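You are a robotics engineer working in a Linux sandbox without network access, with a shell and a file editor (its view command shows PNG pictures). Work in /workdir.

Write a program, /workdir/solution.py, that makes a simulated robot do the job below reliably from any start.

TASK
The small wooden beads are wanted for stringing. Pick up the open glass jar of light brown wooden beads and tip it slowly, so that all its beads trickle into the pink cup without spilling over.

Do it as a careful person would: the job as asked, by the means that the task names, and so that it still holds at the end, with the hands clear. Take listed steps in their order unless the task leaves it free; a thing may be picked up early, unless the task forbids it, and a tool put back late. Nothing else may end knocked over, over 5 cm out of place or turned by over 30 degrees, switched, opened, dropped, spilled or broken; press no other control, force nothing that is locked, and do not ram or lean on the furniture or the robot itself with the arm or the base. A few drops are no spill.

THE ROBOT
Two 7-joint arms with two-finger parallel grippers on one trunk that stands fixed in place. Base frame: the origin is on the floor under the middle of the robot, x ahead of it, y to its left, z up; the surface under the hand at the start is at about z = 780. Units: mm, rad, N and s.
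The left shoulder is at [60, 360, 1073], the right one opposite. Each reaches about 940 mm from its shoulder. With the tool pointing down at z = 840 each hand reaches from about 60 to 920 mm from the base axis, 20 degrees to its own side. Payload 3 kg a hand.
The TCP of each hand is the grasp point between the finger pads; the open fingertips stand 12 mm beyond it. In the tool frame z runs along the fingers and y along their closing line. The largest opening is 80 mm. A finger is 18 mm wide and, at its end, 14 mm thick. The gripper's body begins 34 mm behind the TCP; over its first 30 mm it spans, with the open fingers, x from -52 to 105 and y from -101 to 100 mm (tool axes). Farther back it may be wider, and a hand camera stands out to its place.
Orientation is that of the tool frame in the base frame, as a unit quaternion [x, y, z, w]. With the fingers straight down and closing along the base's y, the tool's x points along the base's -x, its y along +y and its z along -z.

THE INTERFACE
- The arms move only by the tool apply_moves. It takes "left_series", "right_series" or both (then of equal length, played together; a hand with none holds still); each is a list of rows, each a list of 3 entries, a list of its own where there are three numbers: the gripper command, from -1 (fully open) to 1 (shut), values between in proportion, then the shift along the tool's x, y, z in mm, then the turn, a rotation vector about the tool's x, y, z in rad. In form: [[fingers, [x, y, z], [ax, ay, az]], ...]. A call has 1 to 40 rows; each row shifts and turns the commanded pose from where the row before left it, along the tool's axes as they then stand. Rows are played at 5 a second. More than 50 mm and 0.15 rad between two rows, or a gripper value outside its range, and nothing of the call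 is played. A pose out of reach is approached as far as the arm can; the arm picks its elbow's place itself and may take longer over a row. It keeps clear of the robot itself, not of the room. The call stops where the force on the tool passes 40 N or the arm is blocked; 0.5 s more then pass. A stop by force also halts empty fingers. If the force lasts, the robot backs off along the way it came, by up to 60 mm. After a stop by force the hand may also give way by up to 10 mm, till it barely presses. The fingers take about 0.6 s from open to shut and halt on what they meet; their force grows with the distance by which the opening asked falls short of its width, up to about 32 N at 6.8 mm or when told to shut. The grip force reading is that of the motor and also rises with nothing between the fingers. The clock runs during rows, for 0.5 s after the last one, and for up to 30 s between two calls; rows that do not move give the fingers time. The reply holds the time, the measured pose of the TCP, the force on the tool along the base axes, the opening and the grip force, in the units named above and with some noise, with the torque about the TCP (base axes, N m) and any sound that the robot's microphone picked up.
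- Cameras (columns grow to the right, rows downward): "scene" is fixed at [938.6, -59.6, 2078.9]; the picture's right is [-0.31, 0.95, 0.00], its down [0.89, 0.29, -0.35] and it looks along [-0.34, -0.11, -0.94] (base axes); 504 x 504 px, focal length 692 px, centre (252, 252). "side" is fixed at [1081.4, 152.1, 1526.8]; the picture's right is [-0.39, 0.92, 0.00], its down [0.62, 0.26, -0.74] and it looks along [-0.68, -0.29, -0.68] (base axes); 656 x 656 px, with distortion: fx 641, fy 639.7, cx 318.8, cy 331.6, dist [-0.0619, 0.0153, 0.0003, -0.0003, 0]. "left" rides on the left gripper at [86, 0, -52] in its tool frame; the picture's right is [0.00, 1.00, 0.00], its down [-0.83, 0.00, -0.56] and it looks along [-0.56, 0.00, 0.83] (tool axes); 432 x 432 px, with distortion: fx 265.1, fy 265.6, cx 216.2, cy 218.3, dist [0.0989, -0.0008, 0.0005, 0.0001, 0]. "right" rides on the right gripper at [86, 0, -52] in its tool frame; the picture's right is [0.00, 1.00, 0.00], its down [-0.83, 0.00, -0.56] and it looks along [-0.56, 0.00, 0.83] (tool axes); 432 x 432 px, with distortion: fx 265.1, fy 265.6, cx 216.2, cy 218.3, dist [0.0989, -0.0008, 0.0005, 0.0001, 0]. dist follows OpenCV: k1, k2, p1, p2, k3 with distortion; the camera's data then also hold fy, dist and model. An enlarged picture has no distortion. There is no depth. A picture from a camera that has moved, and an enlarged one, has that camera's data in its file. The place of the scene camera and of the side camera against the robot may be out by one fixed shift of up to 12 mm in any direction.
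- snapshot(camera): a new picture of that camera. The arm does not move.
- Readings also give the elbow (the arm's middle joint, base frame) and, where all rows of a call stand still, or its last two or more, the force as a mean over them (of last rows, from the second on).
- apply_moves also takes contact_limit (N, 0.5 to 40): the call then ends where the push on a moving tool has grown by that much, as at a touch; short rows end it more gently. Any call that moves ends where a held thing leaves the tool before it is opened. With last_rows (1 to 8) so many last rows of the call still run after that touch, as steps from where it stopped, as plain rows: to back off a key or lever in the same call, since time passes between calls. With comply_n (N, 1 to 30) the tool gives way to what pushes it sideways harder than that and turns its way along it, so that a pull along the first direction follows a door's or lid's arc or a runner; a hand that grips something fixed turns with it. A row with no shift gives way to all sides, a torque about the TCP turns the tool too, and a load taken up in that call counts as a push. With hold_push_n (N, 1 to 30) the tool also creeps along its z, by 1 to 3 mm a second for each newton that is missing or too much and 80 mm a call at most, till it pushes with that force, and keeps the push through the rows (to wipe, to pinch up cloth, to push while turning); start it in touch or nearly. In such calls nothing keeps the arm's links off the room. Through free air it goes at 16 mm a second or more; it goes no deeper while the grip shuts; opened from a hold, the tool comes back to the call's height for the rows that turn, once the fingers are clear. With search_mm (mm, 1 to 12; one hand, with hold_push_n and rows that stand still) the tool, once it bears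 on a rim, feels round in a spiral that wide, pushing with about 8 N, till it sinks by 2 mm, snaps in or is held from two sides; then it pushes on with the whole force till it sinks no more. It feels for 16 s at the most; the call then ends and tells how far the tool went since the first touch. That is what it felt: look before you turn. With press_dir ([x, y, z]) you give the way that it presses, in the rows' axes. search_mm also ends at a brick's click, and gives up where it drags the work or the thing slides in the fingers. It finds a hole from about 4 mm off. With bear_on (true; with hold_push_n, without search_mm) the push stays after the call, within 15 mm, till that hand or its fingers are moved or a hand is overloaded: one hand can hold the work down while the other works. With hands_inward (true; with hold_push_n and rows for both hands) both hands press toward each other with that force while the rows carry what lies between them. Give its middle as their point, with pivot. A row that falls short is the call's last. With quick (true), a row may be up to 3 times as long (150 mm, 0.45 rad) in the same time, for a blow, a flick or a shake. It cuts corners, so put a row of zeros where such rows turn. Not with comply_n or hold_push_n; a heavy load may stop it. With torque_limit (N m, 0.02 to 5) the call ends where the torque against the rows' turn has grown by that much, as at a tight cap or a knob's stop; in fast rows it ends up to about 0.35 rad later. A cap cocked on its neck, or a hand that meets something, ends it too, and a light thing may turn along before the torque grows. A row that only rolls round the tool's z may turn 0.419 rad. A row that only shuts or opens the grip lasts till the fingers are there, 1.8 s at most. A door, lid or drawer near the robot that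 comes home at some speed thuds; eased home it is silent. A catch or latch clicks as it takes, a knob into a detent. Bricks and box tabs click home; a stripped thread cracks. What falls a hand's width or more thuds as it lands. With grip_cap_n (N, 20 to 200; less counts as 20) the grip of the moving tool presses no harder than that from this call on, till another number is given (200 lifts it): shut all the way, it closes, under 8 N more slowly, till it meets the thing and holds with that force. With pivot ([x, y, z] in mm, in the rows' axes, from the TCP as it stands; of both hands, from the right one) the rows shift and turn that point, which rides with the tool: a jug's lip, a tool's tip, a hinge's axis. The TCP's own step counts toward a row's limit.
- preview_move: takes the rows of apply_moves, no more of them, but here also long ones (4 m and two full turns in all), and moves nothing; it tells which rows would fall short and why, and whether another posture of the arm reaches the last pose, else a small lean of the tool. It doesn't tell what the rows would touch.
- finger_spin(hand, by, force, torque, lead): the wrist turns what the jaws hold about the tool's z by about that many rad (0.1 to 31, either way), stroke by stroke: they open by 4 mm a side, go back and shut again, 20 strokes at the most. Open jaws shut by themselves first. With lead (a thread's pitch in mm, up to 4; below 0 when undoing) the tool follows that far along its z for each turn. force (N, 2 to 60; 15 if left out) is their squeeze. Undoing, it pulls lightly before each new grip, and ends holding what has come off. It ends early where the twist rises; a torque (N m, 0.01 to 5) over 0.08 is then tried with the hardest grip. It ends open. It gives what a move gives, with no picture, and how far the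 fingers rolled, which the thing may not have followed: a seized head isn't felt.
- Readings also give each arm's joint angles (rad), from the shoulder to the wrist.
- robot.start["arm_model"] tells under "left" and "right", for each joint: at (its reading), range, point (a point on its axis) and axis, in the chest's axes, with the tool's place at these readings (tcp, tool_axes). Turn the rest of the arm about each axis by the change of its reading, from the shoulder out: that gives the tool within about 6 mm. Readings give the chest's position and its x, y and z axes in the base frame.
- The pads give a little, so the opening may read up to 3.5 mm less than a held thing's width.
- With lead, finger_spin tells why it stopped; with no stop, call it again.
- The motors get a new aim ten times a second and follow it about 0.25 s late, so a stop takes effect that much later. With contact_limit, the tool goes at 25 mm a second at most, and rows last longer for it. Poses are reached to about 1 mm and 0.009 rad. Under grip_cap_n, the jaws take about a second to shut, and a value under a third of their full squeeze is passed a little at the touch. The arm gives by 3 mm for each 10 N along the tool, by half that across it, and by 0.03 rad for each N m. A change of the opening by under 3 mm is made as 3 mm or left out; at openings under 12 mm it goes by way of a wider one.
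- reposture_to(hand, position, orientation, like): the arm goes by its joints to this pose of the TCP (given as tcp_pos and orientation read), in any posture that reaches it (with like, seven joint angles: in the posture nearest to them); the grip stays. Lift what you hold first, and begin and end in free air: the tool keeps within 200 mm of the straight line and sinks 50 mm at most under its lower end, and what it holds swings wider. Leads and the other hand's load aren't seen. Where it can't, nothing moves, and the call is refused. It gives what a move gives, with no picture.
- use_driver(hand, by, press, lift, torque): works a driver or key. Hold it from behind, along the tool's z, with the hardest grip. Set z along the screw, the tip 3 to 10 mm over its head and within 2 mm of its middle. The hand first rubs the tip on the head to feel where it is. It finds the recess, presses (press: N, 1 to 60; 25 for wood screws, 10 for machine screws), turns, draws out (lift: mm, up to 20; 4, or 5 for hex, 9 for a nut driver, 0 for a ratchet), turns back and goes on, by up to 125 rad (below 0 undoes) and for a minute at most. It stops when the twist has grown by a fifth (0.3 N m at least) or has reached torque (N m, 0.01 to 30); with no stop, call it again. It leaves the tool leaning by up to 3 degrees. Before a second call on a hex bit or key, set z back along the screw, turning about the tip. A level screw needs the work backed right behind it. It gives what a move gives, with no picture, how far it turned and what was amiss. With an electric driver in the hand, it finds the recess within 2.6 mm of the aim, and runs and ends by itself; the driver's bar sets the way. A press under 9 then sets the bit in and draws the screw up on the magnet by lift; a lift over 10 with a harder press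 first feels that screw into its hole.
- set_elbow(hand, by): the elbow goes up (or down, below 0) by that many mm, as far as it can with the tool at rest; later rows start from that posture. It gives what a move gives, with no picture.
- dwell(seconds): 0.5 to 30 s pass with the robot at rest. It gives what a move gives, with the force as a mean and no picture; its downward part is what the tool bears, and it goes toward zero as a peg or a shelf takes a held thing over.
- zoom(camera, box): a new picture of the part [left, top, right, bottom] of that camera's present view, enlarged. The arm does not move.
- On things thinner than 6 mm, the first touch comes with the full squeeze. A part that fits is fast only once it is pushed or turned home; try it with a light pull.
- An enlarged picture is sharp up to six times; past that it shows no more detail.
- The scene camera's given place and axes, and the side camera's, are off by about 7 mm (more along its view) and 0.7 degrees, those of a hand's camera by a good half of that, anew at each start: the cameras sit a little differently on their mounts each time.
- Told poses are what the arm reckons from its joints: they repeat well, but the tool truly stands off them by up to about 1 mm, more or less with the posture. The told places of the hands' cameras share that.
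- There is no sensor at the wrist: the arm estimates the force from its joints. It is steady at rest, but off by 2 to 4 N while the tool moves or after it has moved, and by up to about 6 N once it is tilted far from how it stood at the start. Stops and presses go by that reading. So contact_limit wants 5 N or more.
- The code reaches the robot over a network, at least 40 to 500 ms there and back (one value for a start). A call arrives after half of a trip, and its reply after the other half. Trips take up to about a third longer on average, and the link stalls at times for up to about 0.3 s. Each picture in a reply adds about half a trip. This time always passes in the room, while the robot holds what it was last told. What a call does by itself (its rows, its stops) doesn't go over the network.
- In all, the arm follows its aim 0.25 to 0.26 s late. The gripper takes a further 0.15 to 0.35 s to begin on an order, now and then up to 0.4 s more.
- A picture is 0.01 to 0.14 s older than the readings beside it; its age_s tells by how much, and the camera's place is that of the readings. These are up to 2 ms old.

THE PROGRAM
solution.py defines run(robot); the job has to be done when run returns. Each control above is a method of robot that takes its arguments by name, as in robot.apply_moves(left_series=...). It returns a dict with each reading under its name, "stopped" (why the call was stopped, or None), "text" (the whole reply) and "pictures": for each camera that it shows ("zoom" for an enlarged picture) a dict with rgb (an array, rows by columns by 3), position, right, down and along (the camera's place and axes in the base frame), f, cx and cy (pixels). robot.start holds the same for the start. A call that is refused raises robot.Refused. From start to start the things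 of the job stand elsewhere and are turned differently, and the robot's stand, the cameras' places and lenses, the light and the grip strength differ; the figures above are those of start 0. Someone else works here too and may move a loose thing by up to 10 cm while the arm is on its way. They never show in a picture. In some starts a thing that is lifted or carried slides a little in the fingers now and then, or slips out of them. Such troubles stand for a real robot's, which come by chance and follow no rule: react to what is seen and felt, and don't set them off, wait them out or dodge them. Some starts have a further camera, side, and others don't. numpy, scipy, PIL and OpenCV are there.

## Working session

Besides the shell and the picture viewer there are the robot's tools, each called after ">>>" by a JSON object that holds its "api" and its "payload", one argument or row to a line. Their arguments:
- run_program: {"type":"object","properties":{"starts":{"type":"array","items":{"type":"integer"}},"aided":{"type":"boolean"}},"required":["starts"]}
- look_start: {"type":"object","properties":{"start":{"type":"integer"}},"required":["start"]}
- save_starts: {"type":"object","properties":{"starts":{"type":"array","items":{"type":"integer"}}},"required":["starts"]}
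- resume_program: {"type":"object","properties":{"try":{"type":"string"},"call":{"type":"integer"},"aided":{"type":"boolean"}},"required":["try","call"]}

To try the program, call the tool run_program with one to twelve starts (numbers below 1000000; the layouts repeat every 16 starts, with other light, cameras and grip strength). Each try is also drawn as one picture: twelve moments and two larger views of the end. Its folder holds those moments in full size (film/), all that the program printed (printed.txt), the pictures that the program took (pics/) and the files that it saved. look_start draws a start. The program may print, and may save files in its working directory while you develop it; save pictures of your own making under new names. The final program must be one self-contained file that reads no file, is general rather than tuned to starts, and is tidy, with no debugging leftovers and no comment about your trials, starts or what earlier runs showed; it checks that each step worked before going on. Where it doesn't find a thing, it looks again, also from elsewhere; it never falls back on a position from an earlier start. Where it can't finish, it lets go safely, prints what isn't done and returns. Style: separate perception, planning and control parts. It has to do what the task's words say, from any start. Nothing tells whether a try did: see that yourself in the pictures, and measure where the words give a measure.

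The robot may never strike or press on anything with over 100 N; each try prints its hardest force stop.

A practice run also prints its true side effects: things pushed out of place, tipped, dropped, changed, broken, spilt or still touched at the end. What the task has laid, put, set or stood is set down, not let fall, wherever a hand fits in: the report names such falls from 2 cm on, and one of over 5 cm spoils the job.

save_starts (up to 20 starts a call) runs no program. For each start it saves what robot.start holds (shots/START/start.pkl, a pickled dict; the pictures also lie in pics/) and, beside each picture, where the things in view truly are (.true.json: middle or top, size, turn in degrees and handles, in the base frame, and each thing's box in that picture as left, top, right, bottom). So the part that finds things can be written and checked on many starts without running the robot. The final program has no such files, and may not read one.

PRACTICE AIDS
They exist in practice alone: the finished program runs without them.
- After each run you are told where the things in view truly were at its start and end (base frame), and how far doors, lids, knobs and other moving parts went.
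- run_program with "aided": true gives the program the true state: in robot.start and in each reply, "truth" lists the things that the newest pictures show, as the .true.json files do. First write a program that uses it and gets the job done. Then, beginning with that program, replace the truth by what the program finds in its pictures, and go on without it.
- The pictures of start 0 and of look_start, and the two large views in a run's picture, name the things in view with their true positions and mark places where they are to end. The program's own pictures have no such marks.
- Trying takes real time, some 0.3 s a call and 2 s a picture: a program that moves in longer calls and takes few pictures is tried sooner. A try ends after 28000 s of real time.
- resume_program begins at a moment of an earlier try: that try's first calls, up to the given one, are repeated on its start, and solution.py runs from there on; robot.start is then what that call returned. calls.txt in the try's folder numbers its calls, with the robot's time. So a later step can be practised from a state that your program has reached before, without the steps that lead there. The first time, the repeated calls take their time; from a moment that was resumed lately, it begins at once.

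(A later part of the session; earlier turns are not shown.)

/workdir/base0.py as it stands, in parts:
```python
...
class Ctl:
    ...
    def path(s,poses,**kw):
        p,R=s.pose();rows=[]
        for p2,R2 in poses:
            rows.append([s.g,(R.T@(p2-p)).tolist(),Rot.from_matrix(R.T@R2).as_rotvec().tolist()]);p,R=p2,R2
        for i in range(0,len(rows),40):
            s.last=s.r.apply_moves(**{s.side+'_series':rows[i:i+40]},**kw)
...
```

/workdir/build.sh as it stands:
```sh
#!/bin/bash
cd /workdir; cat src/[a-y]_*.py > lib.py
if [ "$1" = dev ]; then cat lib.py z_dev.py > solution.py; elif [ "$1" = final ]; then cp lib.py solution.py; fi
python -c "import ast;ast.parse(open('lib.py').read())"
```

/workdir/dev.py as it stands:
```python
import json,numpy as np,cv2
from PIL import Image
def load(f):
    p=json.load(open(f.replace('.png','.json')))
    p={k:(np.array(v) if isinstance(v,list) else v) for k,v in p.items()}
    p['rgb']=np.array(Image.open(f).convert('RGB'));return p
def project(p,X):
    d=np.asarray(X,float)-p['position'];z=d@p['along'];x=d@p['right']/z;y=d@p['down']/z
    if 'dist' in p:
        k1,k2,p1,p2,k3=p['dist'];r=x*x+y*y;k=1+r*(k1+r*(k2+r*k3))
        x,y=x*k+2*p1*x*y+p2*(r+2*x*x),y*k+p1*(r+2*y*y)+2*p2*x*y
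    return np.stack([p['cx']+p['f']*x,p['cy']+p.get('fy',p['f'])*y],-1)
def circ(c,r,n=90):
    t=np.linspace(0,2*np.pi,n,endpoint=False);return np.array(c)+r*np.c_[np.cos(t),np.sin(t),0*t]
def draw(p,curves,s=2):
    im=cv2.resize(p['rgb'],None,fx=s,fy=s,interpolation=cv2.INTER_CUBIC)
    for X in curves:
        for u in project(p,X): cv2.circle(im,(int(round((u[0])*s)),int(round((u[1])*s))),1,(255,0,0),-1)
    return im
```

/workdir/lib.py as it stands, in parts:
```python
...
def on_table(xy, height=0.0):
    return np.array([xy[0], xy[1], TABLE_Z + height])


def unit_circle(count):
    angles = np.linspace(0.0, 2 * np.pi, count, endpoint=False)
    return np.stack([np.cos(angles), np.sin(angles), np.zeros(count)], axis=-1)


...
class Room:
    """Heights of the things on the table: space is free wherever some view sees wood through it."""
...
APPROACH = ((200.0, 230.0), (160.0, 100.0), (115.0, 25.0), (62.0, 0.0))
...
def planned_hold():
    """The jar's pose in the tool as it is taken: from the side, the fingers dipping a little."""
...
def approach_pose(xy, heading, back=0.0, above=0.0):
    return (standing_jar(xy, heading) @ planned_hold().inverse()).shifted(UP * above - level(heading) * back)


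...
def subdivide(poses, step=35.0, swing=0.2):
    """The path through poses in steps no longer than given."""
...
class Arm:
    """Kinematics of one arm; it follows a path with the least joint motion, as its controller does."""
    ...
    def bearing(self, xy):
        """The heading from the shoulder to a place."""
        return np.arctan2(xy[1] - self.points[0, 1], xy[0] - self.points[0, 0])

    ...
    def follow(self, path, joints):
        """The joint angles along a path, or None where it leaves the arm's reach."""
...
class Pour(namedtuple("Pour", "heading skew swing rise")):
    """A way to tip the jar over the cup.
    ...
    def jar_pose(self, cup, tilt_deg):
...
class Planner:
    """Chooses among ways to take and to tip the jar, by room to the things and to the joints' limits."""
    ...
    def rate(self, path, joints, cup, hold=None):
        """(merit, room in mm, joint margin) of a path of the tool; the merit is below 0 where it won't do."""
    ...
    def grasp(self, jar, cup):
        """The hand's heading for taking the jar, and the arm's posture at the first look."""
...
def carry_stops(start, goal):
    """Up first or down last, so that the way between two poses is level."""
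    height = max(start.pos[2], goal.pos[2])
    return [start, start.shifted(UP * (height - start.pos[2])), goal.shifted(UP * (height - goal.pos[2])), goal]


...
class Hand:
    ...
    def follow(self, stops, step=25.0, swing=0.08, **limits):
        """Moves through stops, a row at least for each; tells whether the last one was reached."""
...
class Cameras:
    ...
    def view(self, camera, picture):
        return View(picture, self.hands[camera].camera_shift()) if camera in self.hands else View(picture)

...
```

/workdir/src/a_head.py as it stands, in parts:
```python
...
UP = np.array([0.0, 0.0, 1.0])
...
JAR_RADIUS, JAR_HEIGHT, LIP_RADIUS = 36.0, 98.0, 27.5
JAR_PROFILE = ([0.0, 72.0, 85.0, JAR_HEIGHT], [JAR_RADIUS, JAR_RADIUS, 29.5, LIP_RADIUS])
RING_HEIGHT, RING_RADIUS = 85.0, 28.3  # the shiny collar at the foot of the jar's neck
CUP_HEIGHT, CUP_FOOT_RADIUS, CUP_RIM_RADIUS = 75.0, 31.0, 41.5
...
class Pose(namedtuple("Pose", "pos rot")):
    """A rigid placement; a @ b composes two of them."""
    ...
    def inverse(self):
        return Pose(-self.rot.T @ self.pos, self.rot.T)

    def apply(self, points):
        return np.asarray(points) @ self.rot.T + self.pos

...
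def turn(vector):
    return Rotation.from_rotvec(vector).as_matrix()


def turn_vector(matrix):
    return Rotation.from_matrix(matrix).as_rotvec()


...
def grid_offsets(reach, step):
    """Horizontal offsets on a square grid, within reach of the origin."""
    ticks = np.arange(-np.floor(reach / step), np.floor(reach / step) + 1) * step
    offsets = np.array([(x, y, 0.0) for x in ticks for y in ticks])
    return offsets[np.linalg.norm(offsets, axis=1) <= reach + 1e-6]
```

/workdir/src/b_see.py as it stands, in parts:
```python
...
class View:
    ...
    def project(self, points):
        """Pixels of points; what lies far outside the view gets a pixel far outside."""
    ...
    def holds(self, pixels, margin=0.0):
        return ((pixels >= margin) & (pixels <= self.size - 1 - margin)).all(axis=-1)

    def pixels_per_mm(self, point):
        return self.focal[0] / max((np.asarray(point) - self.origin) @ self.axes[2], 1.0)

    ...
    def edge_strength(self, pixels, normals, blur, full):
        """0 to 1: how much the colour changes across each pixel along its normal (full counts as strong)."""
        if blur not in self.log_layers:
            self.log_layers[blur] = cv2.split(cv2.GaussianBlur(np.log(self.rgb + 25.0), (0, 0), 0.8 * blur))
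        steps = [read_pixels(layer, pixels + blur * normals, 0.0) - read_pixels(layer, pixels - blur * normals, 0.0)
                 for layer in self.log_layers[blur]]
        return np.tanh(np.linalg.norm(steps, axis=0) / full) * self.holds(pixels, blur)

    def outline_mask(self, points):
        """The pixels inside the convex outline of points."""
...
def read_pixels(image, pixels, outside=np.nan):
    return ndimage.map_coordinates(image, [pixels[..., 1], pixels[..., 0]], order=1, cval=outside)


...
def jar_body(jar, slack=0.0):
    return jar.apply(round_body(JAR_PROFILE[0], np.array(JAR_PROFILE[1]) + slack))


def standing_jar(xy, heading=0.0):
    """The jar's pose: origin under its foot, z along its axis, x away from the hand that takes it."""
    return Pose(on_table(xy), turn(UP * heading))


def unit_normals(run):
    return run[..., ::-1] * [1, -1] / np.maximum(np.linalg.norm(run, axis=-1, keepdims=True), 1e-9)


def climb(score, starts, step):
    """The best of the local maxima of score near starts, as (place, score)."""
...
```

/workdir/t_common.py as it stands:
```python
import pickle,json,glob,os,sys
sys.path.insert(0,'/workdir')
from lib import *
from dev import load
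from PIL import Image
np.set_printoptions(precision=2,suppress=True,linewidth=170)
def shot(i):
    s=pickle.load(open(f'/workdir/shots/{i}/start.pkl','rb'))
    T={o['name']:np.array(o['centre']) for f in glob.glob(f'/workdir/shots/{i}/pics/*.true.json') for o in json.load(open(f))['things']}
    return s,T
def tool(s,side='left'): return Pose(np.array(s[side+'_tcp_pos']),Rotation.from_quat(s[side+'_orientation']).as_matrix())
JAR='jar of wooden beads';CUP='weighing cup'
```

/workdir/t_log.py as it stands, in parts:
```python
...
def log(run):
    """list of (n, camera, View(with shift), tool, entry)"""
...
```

View /workdir/view/m1.png

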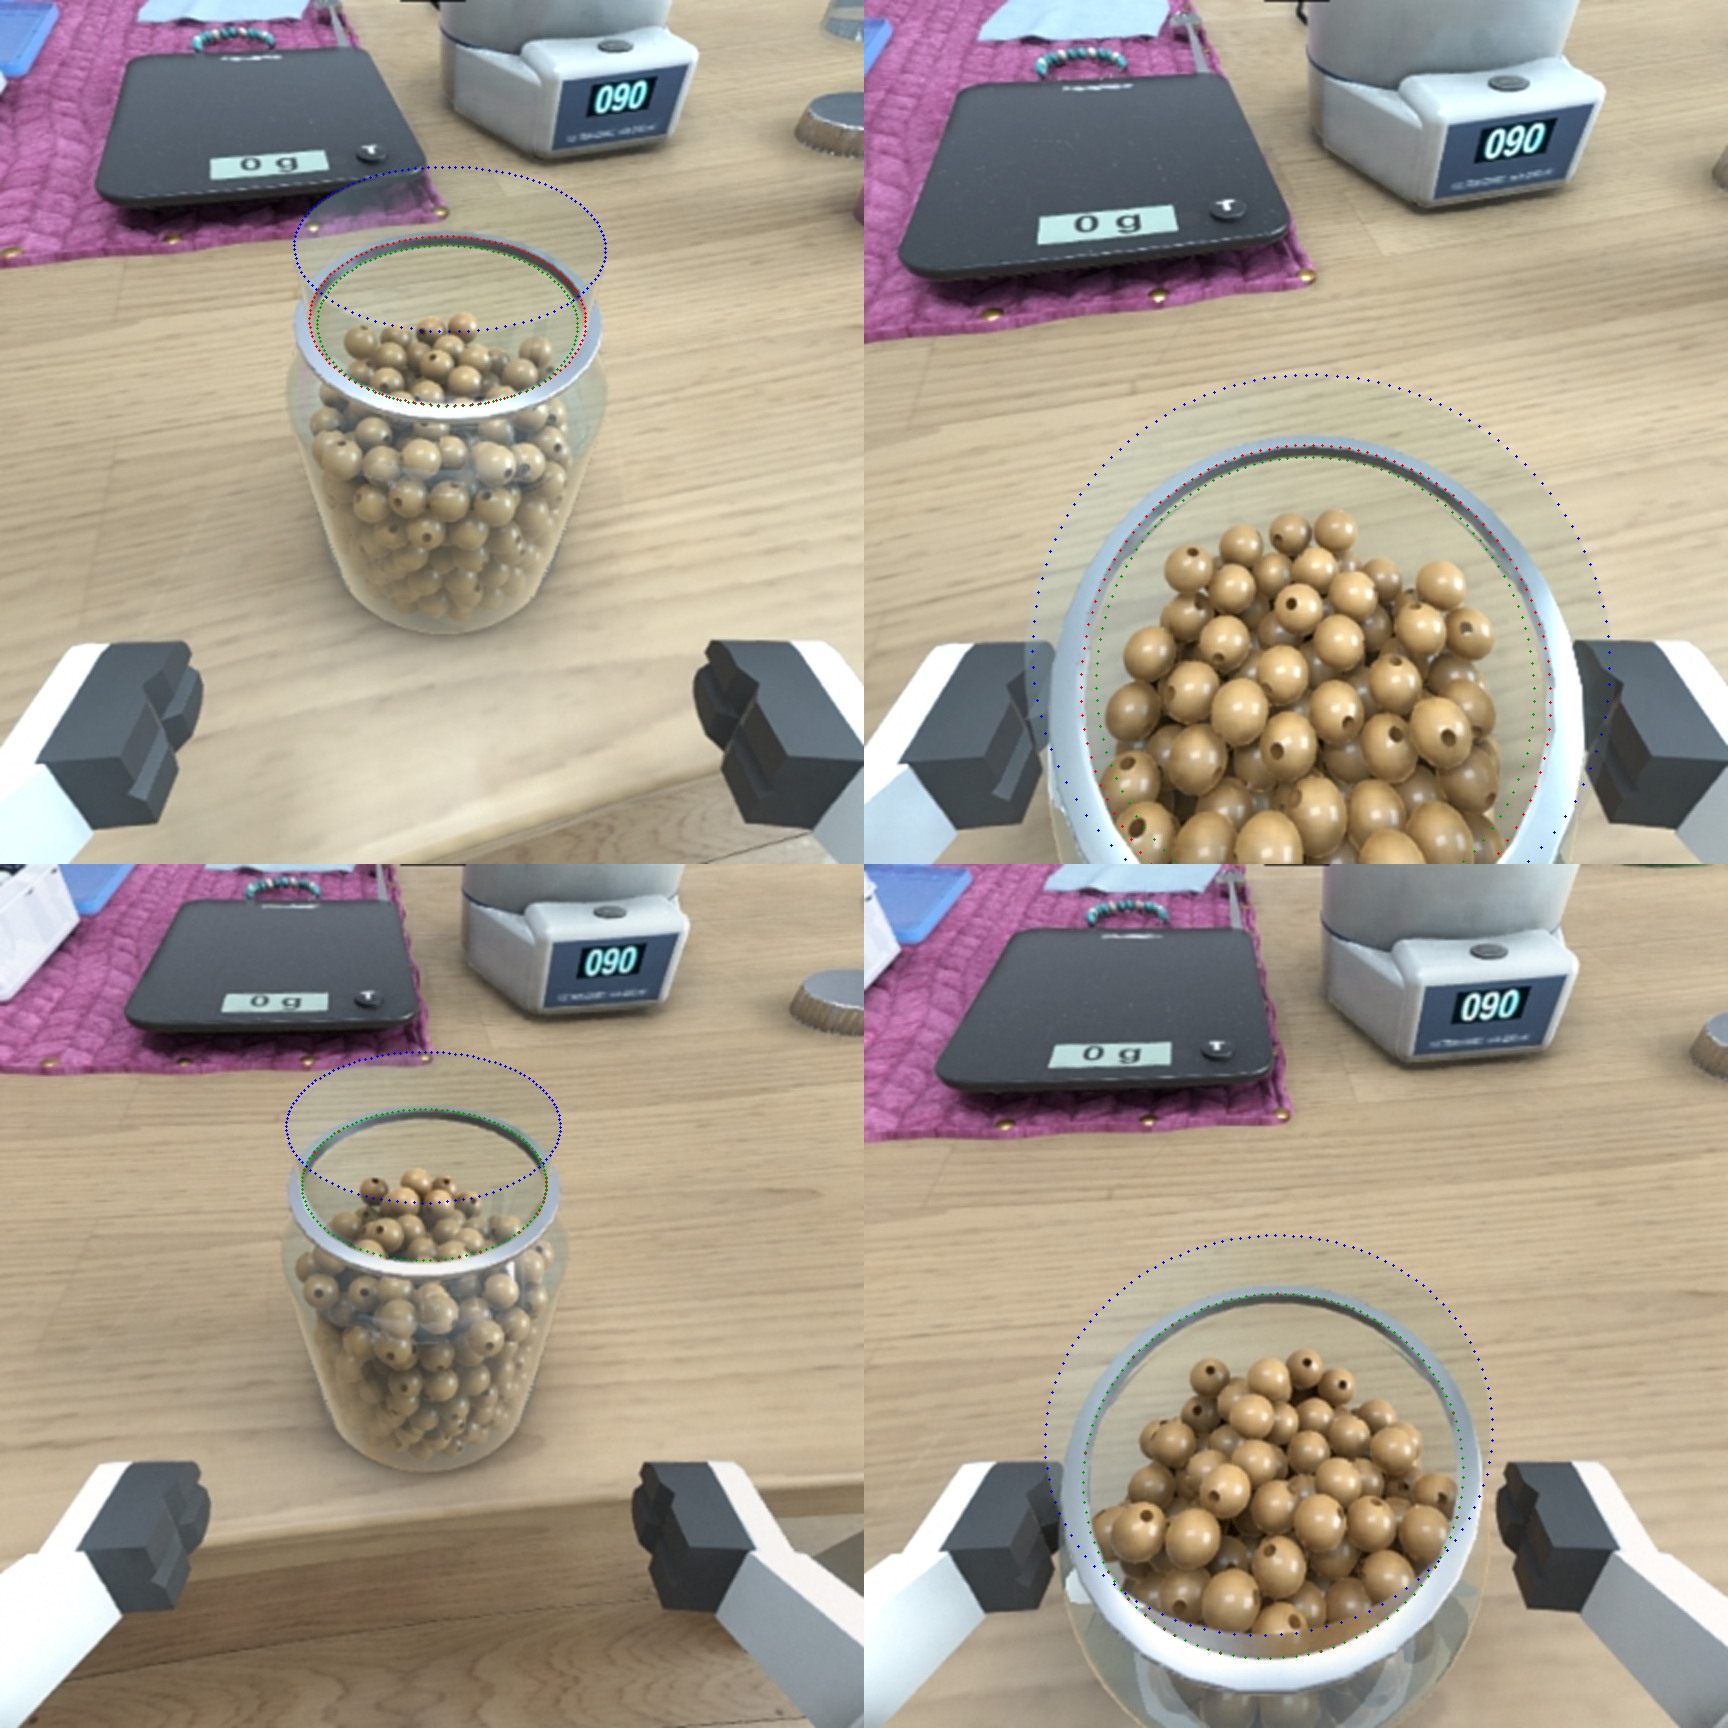

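```bash
cd /workdir && cat > /tmp/r3.py <<'EOF'
import sys; sys.path.insert(0,"/workdir")
from t_log import *
U=unit_circle(120)
def sc(v,c,r,blur):
    px=v.project(c+U*r);n=unit_normals(np.roll(px,-1,0)-np.roll(px,1,0))
    return v.edge_strength(px,n,blur,0.5).mean()
ims=[]
for run,d in (('006_start1',[0.7,-0.96]),('006_start2',[-0.19,0.42])):
    L={e['n']:e for e in log(run)}
    t=np.array(L[15]['T'][JAR]['centre'])[:2]+d
    V=[L[n]['view'] for n in (15,18,21)]
    zs=np.arange(74,100,0.25);rs=np.arange(24,36,0.125)
    M=np.array([[sum(sc(v,on_table(t,z),r,1) for v in V)/3 for r in rs] for z in zs])
    pk=np.argwhere((M==ndimage.maximum_filter(M,7))&(M>0.2))
    print(run,[(zs[i],rs[j],round(float(M[i,j]),2)) for i,j in pk])
EOF
python /tmp/r3.py | sed 's/np.float64//g'
```

```text
006_start1 [((75.25), (24.125), 0.2), ((79.25), (28.375), 0.51), ((80.25), (29.125), 0.47), ((80.25), (31.625), 0.32), ((81.5), (26.625), 0.47), ((82.5), (27.75), 0.55), ((83.5), (25.125), 0.38), ((84.25), (24.5), 0.39), ((85.0), (29.875), 0.21)]
006_start2 [((76.0), (24.0), 0.2), ((77.25), (25.25), 0.2), ((80.0), (29.75), 0.44), ((80.5), (27.875), 0.49), ((81.75), (29.75), 0.48), ((82.0), (26.875), 0.57), ((83.5), (27.25), 0.62), ((85.0), (24.625), 0.4), ((85.75), (30.0), 0.24), ((98.0), (27.375), 0.24)]
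```

```bash
cd /workdir && python - <<'EOF'
s=open('src/a_head.py').read()
s=s.replace("RING_HEIGHT, RING_RADIUS = 85.0, 28.3  # the shiny collar at the foot of the jar's neck","COLLAR_HEIGHT, COLLAR_RADIUS, COLLAR_HALF_WIDTH = 82.3, 28.5, 1.4  # the shiny band at the foot of the jar's neck")
s=s.replace("JAR_PROFILE = ([0.0, 72.0, 85.0, JAR_HEIGHT], [JAR_RADIUS, JAR_RADIUS, 29.5, LIP_RADIUS])","JAR_PROFILE = ([0.0, 72.0, 84.0, JAR_HEIGHT], [JAR_RADIUS, JAR_RADIUS, 30.0, 29.5])")
open('src/a_head.py','w').write(s)
EOF
cat > src/d_ring.py <<'EOF'


COLLAR = unit_circle(48) * COLLAR_RADIUS + UP * COLLAR_HEIGHT
# The jar's sharp circles: radius, height, the contrast that counts as strong, weight.
JAR_EDGES = ((27.3, 83.6, 0.4, 0.4), (29.8, 81.0, 0.4, 0.35), (27.4, JAR_HEIGHT, 0.12, 0.25))


def loop_normals(pixels):
    return unit_normals(np.roll(pixels, -1, axis=-2) - np.roll(pixels, 1, axis=-2))


def collar_score(view, warmth, collars):
    """0 to 1: how well a cold band between warm wood or beads follows each loop of points."""
    pixels = view.project(collars)
    depth = np.maximum((collars - view.origin) @ view.axes[2], 1.0)
    reach = (1.4 * COLLAR_HALF_WIDTH * view.focal[0] / depth + 1.5)[..., None] * loop_normals(pixels)
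    beside = np.minimum(read_pixels(warmth, pixels + reach, -1.0), read_pixels(warmth, pixels - reach, -1.0))
    return np.tanh(np.maximum(beside - read_pixels(warmth, pixels, 1.0), 0.0) / 0.04).mean(axis=-1)


def jar_edge_score(view, jars, blur):
    """0 to 1 for each pose of the jar: how well the picture's edges run along the jar's circles."""
    positions, rotations = np.array([jar.pos for jar in jars]), np.array([jar.rot.T for jar in jars])
    total = 0.0
    for radius, height, full, weight in JAR_EDGES:
        pixels = view.project((unit_circle(72) * radius + UP * height) @ rotations + positions[:, None])
        normals = loop_normals(pixels)
        strength = (view.edge_strength(pixels, normals, blur, full)
                    - view.edge_strength(pixels, normals[..., ::-1] * [1, -1], blur, full))
        seen = view.holds(pixels, blur).sum(axis=-1)
        total += weight * np.maximum(strength, 0.0).sum(axis=-1) / np.maximum(seen, 40)
    return total


def find_standing_jar(view, near, reach):
    """The open jar upright on the table within reach of near, by its collar: (xy, score) or None."""
    scale = view.pixels_per_mm(on_table(near, COLLAR_HEIGHT))
    warmth = view.warmth(np.clip(0.6 * scale, 0.7, 2.0))
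    places = on_table(near) + grid_offsets(reach, 1.5)
    scores = np.concatenate([collar_score(view, warmth, part[:, None] + COLLAR[::2])
                             for part in np.array_split(places, 1 + len(places) // 4000)])
    xy, score = climb(lambda place: collar_score(view, warmth, on_table(place) + COLLAR),
                      places[np.argsort(-scores)[:3], :2], 1.0)
    return (xy, score) if score > 0.3 else None


def slid_hold(hold, slide):
    """The jar's pose in the tool after its collar moved (along the tool's x, y, z) and it pivoted between the pads."""
    collar = hold.apply(UP * COLLAR_HEIGHT)
    pivot = turn([0.0, np.radians(slide[3]), 0.0])
    return Pose(collar + slide[:3] - pivot @ collar, pivot) @ hold


def measure_hold(view, tool, hold, wide):
    """The jar's pose in the tool, searched about hold, with the score of its edges."""
    def score(slides, blur):
        doubt = np.linalg.norm(np.array(slides) * [0.002, 0.006, 0.002, 0.002], axis=1)
        return jar_edge_score(view, [tool @ slid_hold(hold, slide) for slide in slides], blur) - doubt

    span = 4.0 if wide else 1.0
    along_x, along_z = np.arange(-7.5 * span, 4.6 * span, 1.5), np.arange(-4.5 * span, 4.6 * span, 1.5)
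    slides = np.array(list(itertools.product(along_x, [0.0], along_z, np.arange(-6.0 * span, 6.1 * span, 6.0))))
    starts = np.vstack([np.zeros(4), slides[np.argsort(-score(slides, 2.5))[:5]]])
    slide, best = climb(lambda slide: score([slide], 1.5)[0], starts, 0.7)
    return slid_hold(hold, slide), best


def beads_left(view, jar):
    """The area in mm2 of what looks like beads inside the held jar, seen against the room above the table."""
    inside = view.outline_mask(jar_body(jar, -2.0))
    beads = ndimage.binary_opening((view.warmth(1.0) > 0.13) & inside, iterations=3)
    return beads.sum() / view.pixels_per_mm(jar.apply(UP * JAR_HEIGHT / 2)) ** 2
EOF
./build.sh dev; cat > /tmp/r4.py <<'EOF'
import sys,time; sys.path.insert(0,"/workdir")
from t_log import *
ims=[]
for run in sys.argv[1:]:
  hold=planned_hold()
  for e in log(run):
    if e['cam']!='left' or JAR not in e['T']: continue
    T=e['T'][JAR];t=np.array(T['centre']);v=e['view'];tl=e['tool']
    if e['raw']['left_gripper_width']>77:
        r=find_standing_jar(v,t[:2]+[7,-9],40);print(run,e['n'],r and (r[0]-t[:2],round(r[1],2)), r and jar_edge_score(v,[standing_jar(r[0])],1.5))
        continue
    t0=time.time();h,s=measure_hold(v,tl,hold,False);t1=time.time();h2,s2=measure_hold(v,tl,planned_hold(),True);hold=h
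    out=''
    for hh,ss in ((h,s),(h2,s2)):
        j=tl@hh;rel=hh@planned_hold().inverse()
        out+=f" | {ss:.2f} slide {rel.pos} piv {np.degrees(turn_vector(rel.rot))[1]:.1f} dtilt {np.degrees(np.arccos(j.rot[2,2]))-T['tilt']:.1f} err {(j.apply(UP*49)-t)@tl.rot}"
    print(run,e['n'],T['tilt'],out,f'{t1-t0:.1f} {time.time()-t1:.1f}')
EOF
python /tmp/r4.py 006_start1 006_start2
```

```text
006_start1 9 (array([-1.28,  1.26]), 0.83) [0.32]
006_start1 12 (array([-0.25,  0.42]), 0.87) [0.42]
006_start1 15 (array([-0.38,  0.65]), 0.93) [0.42]
006_start1 18 (array([ 0.4 , -0.56]), 0.88) [0.45]
006_start1 21 (array([ 0.59, -0.1 ]), 0.58) [0.44]
006_start1 23 0  | 0.46 slide [ 0.82 -0.51  2.27] piv -0.9 dtilt 1.1 err [ 0.36 -0.34 -0.51] | 0.46 slide [ 0.82 -0.51  2.27] piv -0.9 dtilt 1.1 err [ 0.36 -0.34 -0.51] 0.9 3.1
006_start2 9 (array([ 0.4 , -0.62]), 0.76) [0.28]
006_start2 12 (array([ 0.2 , -0.39]), 0.83) [0.37]
006_start2 15 (array([ 0.05, -0.23]), 0.92) [0.42]
006_start2 18 (array([0.11, 0.06]), 0.89) [0.47]
006_start2 21 (array([-0.29,  0.93]), 0.77) [0.44]
006_start2 23 0  | 0.55 slide [-0.14  0.02  3.18] piv 0.7 dtilt 0.7 err [-0.01 -0.45  0.33] | 0.55 slide [-0.14  0.02  3.18] piv 0.7 dtilt 0.7 err [-0.01 -0.45  0.33] 1.0 3.1
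006_start2 25 0  | 0.50 slide [-0.44 -0.29  3.76] piv 1.0 dtilt 1.0 err [-0.36 -1.24  0.57] | 0.49 slide [-0.42 -0.29  3.75] piv 1.0 dtilt 1.0 err [-0.35 -1.24  0.56] 1.5 3.6
006_start2 28 1  | 0.49 slide [-0.38  0.52  2.71] piv 0.3 dtilt 0.0 err [-0.05  0.29 -0.41] | 0.49 slide [-0.35  0.53  2.67] piv 0.3 dtilt 0.0 err [-0.02  0.3  -0.45] 0.9 2.5
006_start2 30 30  | 0.40 slide [-0.55 -0.08  2.85] piv 0.6 dtilt 0.2 err [-0.92  0.23  0.25] | 0.43 slide [ 1.59 -0.05  2.57] piv 1.5 dtilt -0.6 err [1.37 0.26 0.14] 0.7 2.3
006_start2 32 51  | 0.49 slide [-0.2   0.39  5.15] piv 0.5 dtilt -0.4 err [-0.32 -0.41  0.15] | 0.48 slide [-0.19  0.37  5.12] piv 0.5 dtilt -0.4 err [-0.31 -0.43  0.12] 0.8 2.4
006_start2 34 66  | 0.47 slide [-0.13  0.53  6.01] piv 1.0 dtilt -0.4 err [-0.81  0.29  1.42] | 0.46 slide [-0.12  0.54  5.96] piv 1.0 dtilt -0.4 err [-0.81  0.3   1.36] 0.7 2.3
006_start2 36 78  | 0.45 slide [0.18 0.51 5.69] piv 0.8 dtilt 0.2 err [-0.31  0.64  0.61] | 0.44 slide [0.39 0.48 5.44] piv 0.4 dtilt 0.5 err [-0.17  0.61  0.28] 0.7 2.3
006_start2 38 93  | 0.36 slide [-0.05  0.82  5.39] piv 0.8 dtilt -0.3 err [-0.09  0.43 -0.36] | 0.30 slide [-0.09  0.31  7.36] piv 5.8 dtilt -4.4 err [ 0.73 -0.08  2.53] 0.7 2.4
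006_start2 40 105  | 0.41 slide [ 0.15 -0.13  5.12] piv 0.5 dtilt -0.5 err [ 0.35  0.4  -0.94] | 0.40 slide [ 0.12 -0.15  5.16] piv 0.5 dtilt -0.5 err [ 0.32  0.38 -0.9 ] 1.2 3.1
006_start2 42 118  | 0.48 slide [1.58 0.05 4.89] piv 1.0 dtilt -0.2 err [0.71 0.38 0.11] | 0.47 slide [1.69 0.07 4.73] piv 0.8 dtilt 0.0 err [ 0.78  0.4  -0.1 ] 1.0 2.7
006_start2 44 133  | 0.50 slide [-1.66  0.79  7.04] piv 0.1 dtilt 1.1 err [-2.54  0.52  0.17] | 0.50 slide [-1.55  0.66  6.81] piv -0.1 dtilt 1.3 err [-2.46  0.39 -0.11] 0.9 2.9
006_start2 46 147  | 0.57 slide [-1.25  0.79  7.24] piv -0.0 dtilt 1.0 err [-1.81  0.58  0.23] | 0.56 slide [-1.21  0.72  7.07] piv -0.5 dtilt 1.4 err [-1.85  0.5  -0.03] 1.1 2.7
006_start2 50 160  | 0.25 slide [-1.13  0.19  6.66] piv -0.6 dtilt 0.6 err [-1.66  0.32 -0.88] | 0.25 slide [1.97 0.46 6.77] piv 2.1 dtilt -1.1 err [ 1.89  0.58 -0.25] 0.8 2.5
```

```bash
cd /workdir && cat > /tmp/p1.py <<'EOF'
import sys; sys.path.insert(0,"/workdir")
from t_common import *
import time
from multiprocessing import Pool
def true_room(t):
    room=Room();P=room.points;f=np.zeros(room.CELLS,bool)
    for c,r,h in [(t[:2],36,101),(t[:2]+[49,85],31,15),(t[:2]+[60,-152],62,145),(t[:2]+[253,93],76,110),(t[:2]+[200,147],45,55)]:
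        f|=(np.linalg.norm(P[...,:2]-c,axis=-1)<r+8)&(P[...,2]<780+h+8)
    room.distance=np.minimum(ndimage.distance_transform_edt(~f,10),150);return room
def one(i):
    s,T=shot(i);arm=Arm(s,'left');pl=Planner(arm,true_room(T['jar of turquoise glass beads']))
    jar,cup=T[JAR][:2],T[CUP][:2]
    m,H,q,room,mar=pl.grasp(jar,cup)
    stops=[approach_pose(jar,H,*st) for st in (*APPROACH,(0,0),(0,40))]
    q2=arm.follow(subdivide(stops),q)[-1];hold=planned_hold()
    arm.limits[5,0]=0.0
    res=[]
    for off,skew,swing in itertools.product((-20,-35,-50,-65,-80,-95),(-15,-25,-35,-45,-55,-65),(0,-30,-55,-80,-105,-130)):
        pour=Pour(arm.bearing(cup)+np.radians(off),np.radians(skew),np.radians(swing),0)
        tilts=[pour.jar_pose(cup,t)@hold.inverse() for t in np.linspace(0,148,20)]
        m,room,mar=pl.rate(subdivide(carry_stops(stops[-1],tilts[0])+tilts[1:]),q2,cup,hold)
        res.append((round(float(m),2),off,skew,swing,round(float(room)),round(float(mar),2)))
    res.sort(reverse=True)
    return i,cup,res
if __name__=='__main__':
    R=Pool(8).map(one,range(16));pickle.dump(R,open('/tmp/p1.pkl','wb'))
    for i,cup,res in R: print(i,cup,res[:5],sum(r[0]>4 for r in res))
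EOF
nproc; time OMP_NUM_THREADS=1 python /tmp/p1.py
```

```text
2
0 [ 541. -251.] [(4.3, -65, -15, -30, 21, 0.19), (4.29, -50, -25, -30, 21, 0.18), (4.27, -65, -25, 0, 21, 0.17), (4.16, -65, -15, 0, 21, 0.11), (4.11, -35, -35, -30, 21, 0.09)] 7
1 [ 666. -105.] [(4.94, -65, -35, -130, 21, 0.6), (4.91, -50, -45, -105, 21, 0.48), (4.89, -65, -45, -80, 21, 0.47), (4.89, -65, -45, -105, 21, 0.47), (4.83, -35, -45, -130, 21, 0.44)] 35
2 [ 506. -101.] [(4.94, -50, -45, -130, 21, 0.57), (4.94, -65, -35, -130, 21, 0.52), (4.94, -65, -45, -105, 21, 0.62), (4.94, -65, -45, -130, 21, 0.75), (4.94, -80, -35, -105, 21, 0.53)] 73
3 [ 522. -105.] [(4.94, -50, -45, -130, 21, 0.58), (4.94, -65, -35, -130, 21, 0.54), (4.94, -65, -45, -105, 21, 0.64), (4.94, -65, -45, -130, 21, 0.71), (4.94, -80, -35, -105, 21, 0.57)] 66
4 [ 453. -106.] [(4.94, -50, -45, -130, 21, 0.54), (4.94, -65, -45, -105, 21, 0.59), (4.94, -65, -45, -130, 21, 0.75), (4.94, -80, -35, -105, 21, 0.5), (4.94, -80, -35, -130, 21, 0.68)] 82
5 [623. -67.] [(4.94, -50, -45, -130, 21, 0.63), (4.94, -65, -35, -130, 21, 0.59), (4.94, -65, -45, -105, 21, 0.67), (4.92, -80, -25, -130, 21, 0.49), (4.83, -65, -45, -80, 21, 0.45)] 48
6 [ 556. -166.] [(4.94, -50, -45, -130, 21, 0.63), (4.94, -65, -35, -130, 21, 0.6), (4.94, -65, -45, -105, 21, 0.68), (4.82, -65, -45, -80, 21, 0.44), (4.78, -50, -45, -105, 21, 0.42)] 45
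7 [454. -95.] [(4.94, -50, -45, -130, 21, 0.55), (4.94, -65, -45, -105, 21, 0.61), (4.94, -65, -45, -130, 21, 0.75), (4.94, -80, -35, -105, 21, 0.52), (4.94, -80, -35, -130, 21, 0.7)] 88
8 [ 484. -142.] [(4.94, -50, -45, -130, 21, 0.57), (4.94, -65, -35, -130, 21, 0.51), (4.94, -65, -45, -105, 21, 0.61), (4.94, -65, -45, -130, 21, 0.69), (4.94, -80, -35, -105, 21, 0.53)] 64
9 [ 519. -146.] [(4.04, -20, -55, -80, 15, 0.17), (3.52, -35, -65, -55, 10, 0.47), (3.38, -20, -65, -80, 10, 0.35), (3.17, -35, -55, -80, 11, 0.32), (3.09, -50, -55, -55, 9, 0.36)] 1
10 [ 429. -290.] [(4.26, -35, -45, -130, 20, 0.35), (4.15, -50, -35, 0, 21, 0.1), (4.14, -35, -35, -30, 21, 0.1), (4.1, -20, -65, -80, 10, 0.3), (3.99, -20, -55, -105, 15, 0.15)] 4
11 [542.   1.] [(4.94, -50, -45, -130, 21, 0.58), (4.94, -65, -35, -130, 21, 0.52), (4.94, -65, -45, -105, 21, 0.63), (4.94, -65, -45, -130, 21, 0.78), (4.94, -80, -35, -105, 21, 0.54)] 89
12 [ 580. -103.] [(4.94, -50, -45, -130, 21, 0.62), (4.94, -65, -35, -130, 21, 0.58), (4.94, -65, -45, -105, 21, 0.67), (4.94, -65, -45, -130, 21, 0.51), (4.93, -80, -35, -105, 21, 0.5)] 55
13 [ 631. -174.] [(4.41, -35, -65, -80, 10, 0.51), (4.36, -50, -65, -55, 10, 0.59), (4.33, -50, -25, -30, 21, 0.19), (4.32, -50, -55, -55, 15, 0.31), (4.3, -65, -15, -30, 21, 0.18)] 20
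14 [ 577. -112.] [(4.44, -35, -65, -55, 10, 0.47), (4.42, -50, -55, -55, 15, 0.36), (4.34, -35, -55, -80, 15, 0.32), (4.34, -65, -45, -55, 21, 0.2), (4.32, -65, -55, -30, 15, 0.31)] 14
15 [ 532. -109.] [(4.94, -50, -45, -130, 21, 0.58), (4.94, -65, -35, -130, 21, 0.53), (4.94, -65, -45, -105, 21, 0.63), (4.94, -65, -45, -130, 21, 0.66), (4.94, -80, -35, -105, 21, 0.54)] 62
real	1m14.719s
user	2m24.603s
sys	0m2.008s
```

```bash
cd /workdir && cat > /tmp/p2.py <<'EOF'
import sys; sys.path.insert(0,"/workdir"); sys.path.insert(0,"/tmp")
from t_common import *
from p1 import true_room
from multiprocessing import Pool
class P2(namedtuple("P2","heading skew swing a b")):
    def jar_pose(self,cup,t):
        h=self.heading+self.swing*np.clip((t-self.a)/(self.b-self.a),0,1)
        return Pour(h,self.skew,0,0).jar_pose(cup,t)
def one(i):
    s,T=shot(i);arm=Arm(s,'left');pl=Planner(arm,true_room(T['jar of turquoise glass beads']))
    jar,cup=T[JAR][:2],T[CUP][:2]
    m,H,q,room,mar=pl.grasp(jar,cup)
    stops=[approach_pose(jar,H,*st) for st in (*APPROACH,(0,0),(0,40))]
    q2=arm.follow(subdivide(stops),q)[-1];hold=planned_hold()
    arm.limits[5,0]=0.0
    res=[]
    for off,skew,swing,(a,b) in itertools.product((-5,-20,-35,-50,-65,-80),(-25,-35,-45,-55,-65,35,50),(20,-10,-40,-70,-100),((10,90),(30,148))):
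        pour=P2(arm.bearing(cup)+np.radians(off),np.radians(skew),np.radians(swing),a,b)
        tilts=[pour.jar_pose(cup,t)@hold.inverse() for t in np.linspace(0,148,20)]
        m,room,mar=pl.rate(subdivide(carry_stops(stops[-1],tilts[0])+tilts[1:]),q2,cup,hold)
        res.append((round(float(m),2),off,skew,swing,b,round(float(room)),round(float(mar),2)))
    res.sort(reverse=True)
    return i,cup,res
if __name__=='__main__':
    R=Pool(2).map(one,[0,9,10,13,14,2])
    for i,cup,res in R: print(i,cup,res[:9],sum(r[0]>4 for r in res),[r for r in res if r[2]>0][:2])
EOF
time OMP_NUM_THREADS=1 python /tmp/p2.py
```

```text
0 [ 541. -251.] [(4.29, -65, -25, -10, 148, 21, 0.18), (4.27, -35, -25, -40, 90, 21, 0.17), (4.24, -65, -25, -10, 90, 21, 0.15), (4.13, -35, -35, -10, 90, 21, 0.1), (4.12, -65, -35, 20, 90, 21, 0.09), (4.1, -50, -25, -10, 90, 21, 0.08), (3.86, -35, -65, -40, 148, 10, 0.2), (3.72, -20, -65, -70, 148, 10, 0.27), (3.59, -50, -55, -40, 148, 15, 0.2)] 6 [(-inf, -5, 50, 20, 148, 0, 0.0), (-inf, -5, 50, 20, 90, 0, 0.0)]
9 [ 519. -146.] [(4.26, -65, -25, -10, 148, 21, 0.16), (4.18, -65, -25, -10, 90, 21, 0.12), (4.17, -35, -25, -40, 90, 21, 0.12), (4.14, -80, -25, 20, 148, 21, 0.1), (3.85, -35, -65, -40, 148, 10, 0.19), (3.78, -20, -65, -70, 148, 10, 0.34), (3.39, -35, -55, -70, 148, 14, 0.28), (3.38, -50, -55, -40, 148, 15, 0.17), (3.06, -20, -55, -100, 148, 12, 0.23)] 4 [(-inf, -5, 50, 20, 148, 0, 0.0), (-inf, -5, 50, 20, 90, 0, 0.0)]
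10 [ 429. -290.] [(4.16, -35, -25, -40, 90, 21, 0.11), (4.14, -35, -35, -10, 90, 21, 0.1), (4.08, -20, -65, -70, 148, 10, 0.29), (3.98, -20, -55, -100, 148, 15, 0.14), (3.93, -20, -65, -100, 148, 10, 0.33), (3.81, -35, -55, -70, 148, 15, 0.2), (3.74, -35, -55, -100, 148, 15, 0.39), (3.61, -50, -45, -100, 148, 12, 0.36), (3.57, -65, -25, -10, 90, 16, 0.18)] 3 [(-inf, -5, 50, 20, 148, 0, 0.0), (-inf, -5, 50, 20, 90, 0, 0.0)]
13 [ 631. -174.] [(4.58, -50, -55, -70, 148, 15, 0.47), (4.5, -50, -65, -40, 148, 10, 0.5), (4.46, -35, -65, -70, 148, 10, 0.48), (4.33, -35, -25, -40, 90, 21, 0.2), (4.31, -65, -25, -10, 148, 21, 0.18), (4.26, -20, -55, -70, 90, 15, 0.28), (4.26, -65, -25, -10, 90, 21, 0.16), (4.23, -35, -45, -100, 148, 21, 0.14), (4.21, -35, -55, -100, 148, 15, 0.46)] 22 [(-inf, -5, 50, 20, 148, 0, 0.0), (-inf, -5, 50, 20, 90, 0, 0.0)]
14 [ 577. -112.] [(4.53, -65, -55, -40, 148, 15, 0.44), (4.5, -50, -65, -40, 148, 10, 0.56), (4.35, -35, -65, -70, 148, 10, 0.52), (4.33, -65, -25, -10, 148, 21, 0.19), (4.28, -35, -55, -70, 148, 15, 0.29), (4.24, -65, -25, -10, 90, 21, 0.15), (4.23, -35, -25, -40, 90, 21, 0.14), (4.23, -50, -45, -70, 148, 21, 0.15), (4.22, -20, -65, -70, 148, 10, 0.36)] 18 [(-inf, -5, 50, 20, 148, 0, 0.0), (-inf, -5, 50, 20, 90, 0, 0.0)]
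2 [ 506. -101.] [(4.94, -35, -45, -100, 90, 21, 0.68), (4.94, -50, -35, -100, 90, 21, 0.52), (4.94, -50, -45, -70, 90, 21, 0.51), (4.94, -50, -45, -100, 90, 21, 0.84), (4.94, -65, -35, -100, 90, 21, 0.76), (4.94, -65, -45, -70, 90, 21, 0.7), (4.94, -65, -45, -100, 148, 21, 0.61), (4.94, -65, -45, -100, 90, 21, 0.81), (4.94, -80, -25, -100, 90, 21, 0.57)] 95 [(4.27, -65, 35, -70, 90, 21, 0.17), (4.25, -65, 35, -70, 148, 21, 0.15)]
real	0m37.564s
user	1m9.852s
sys	0m0.785s
```

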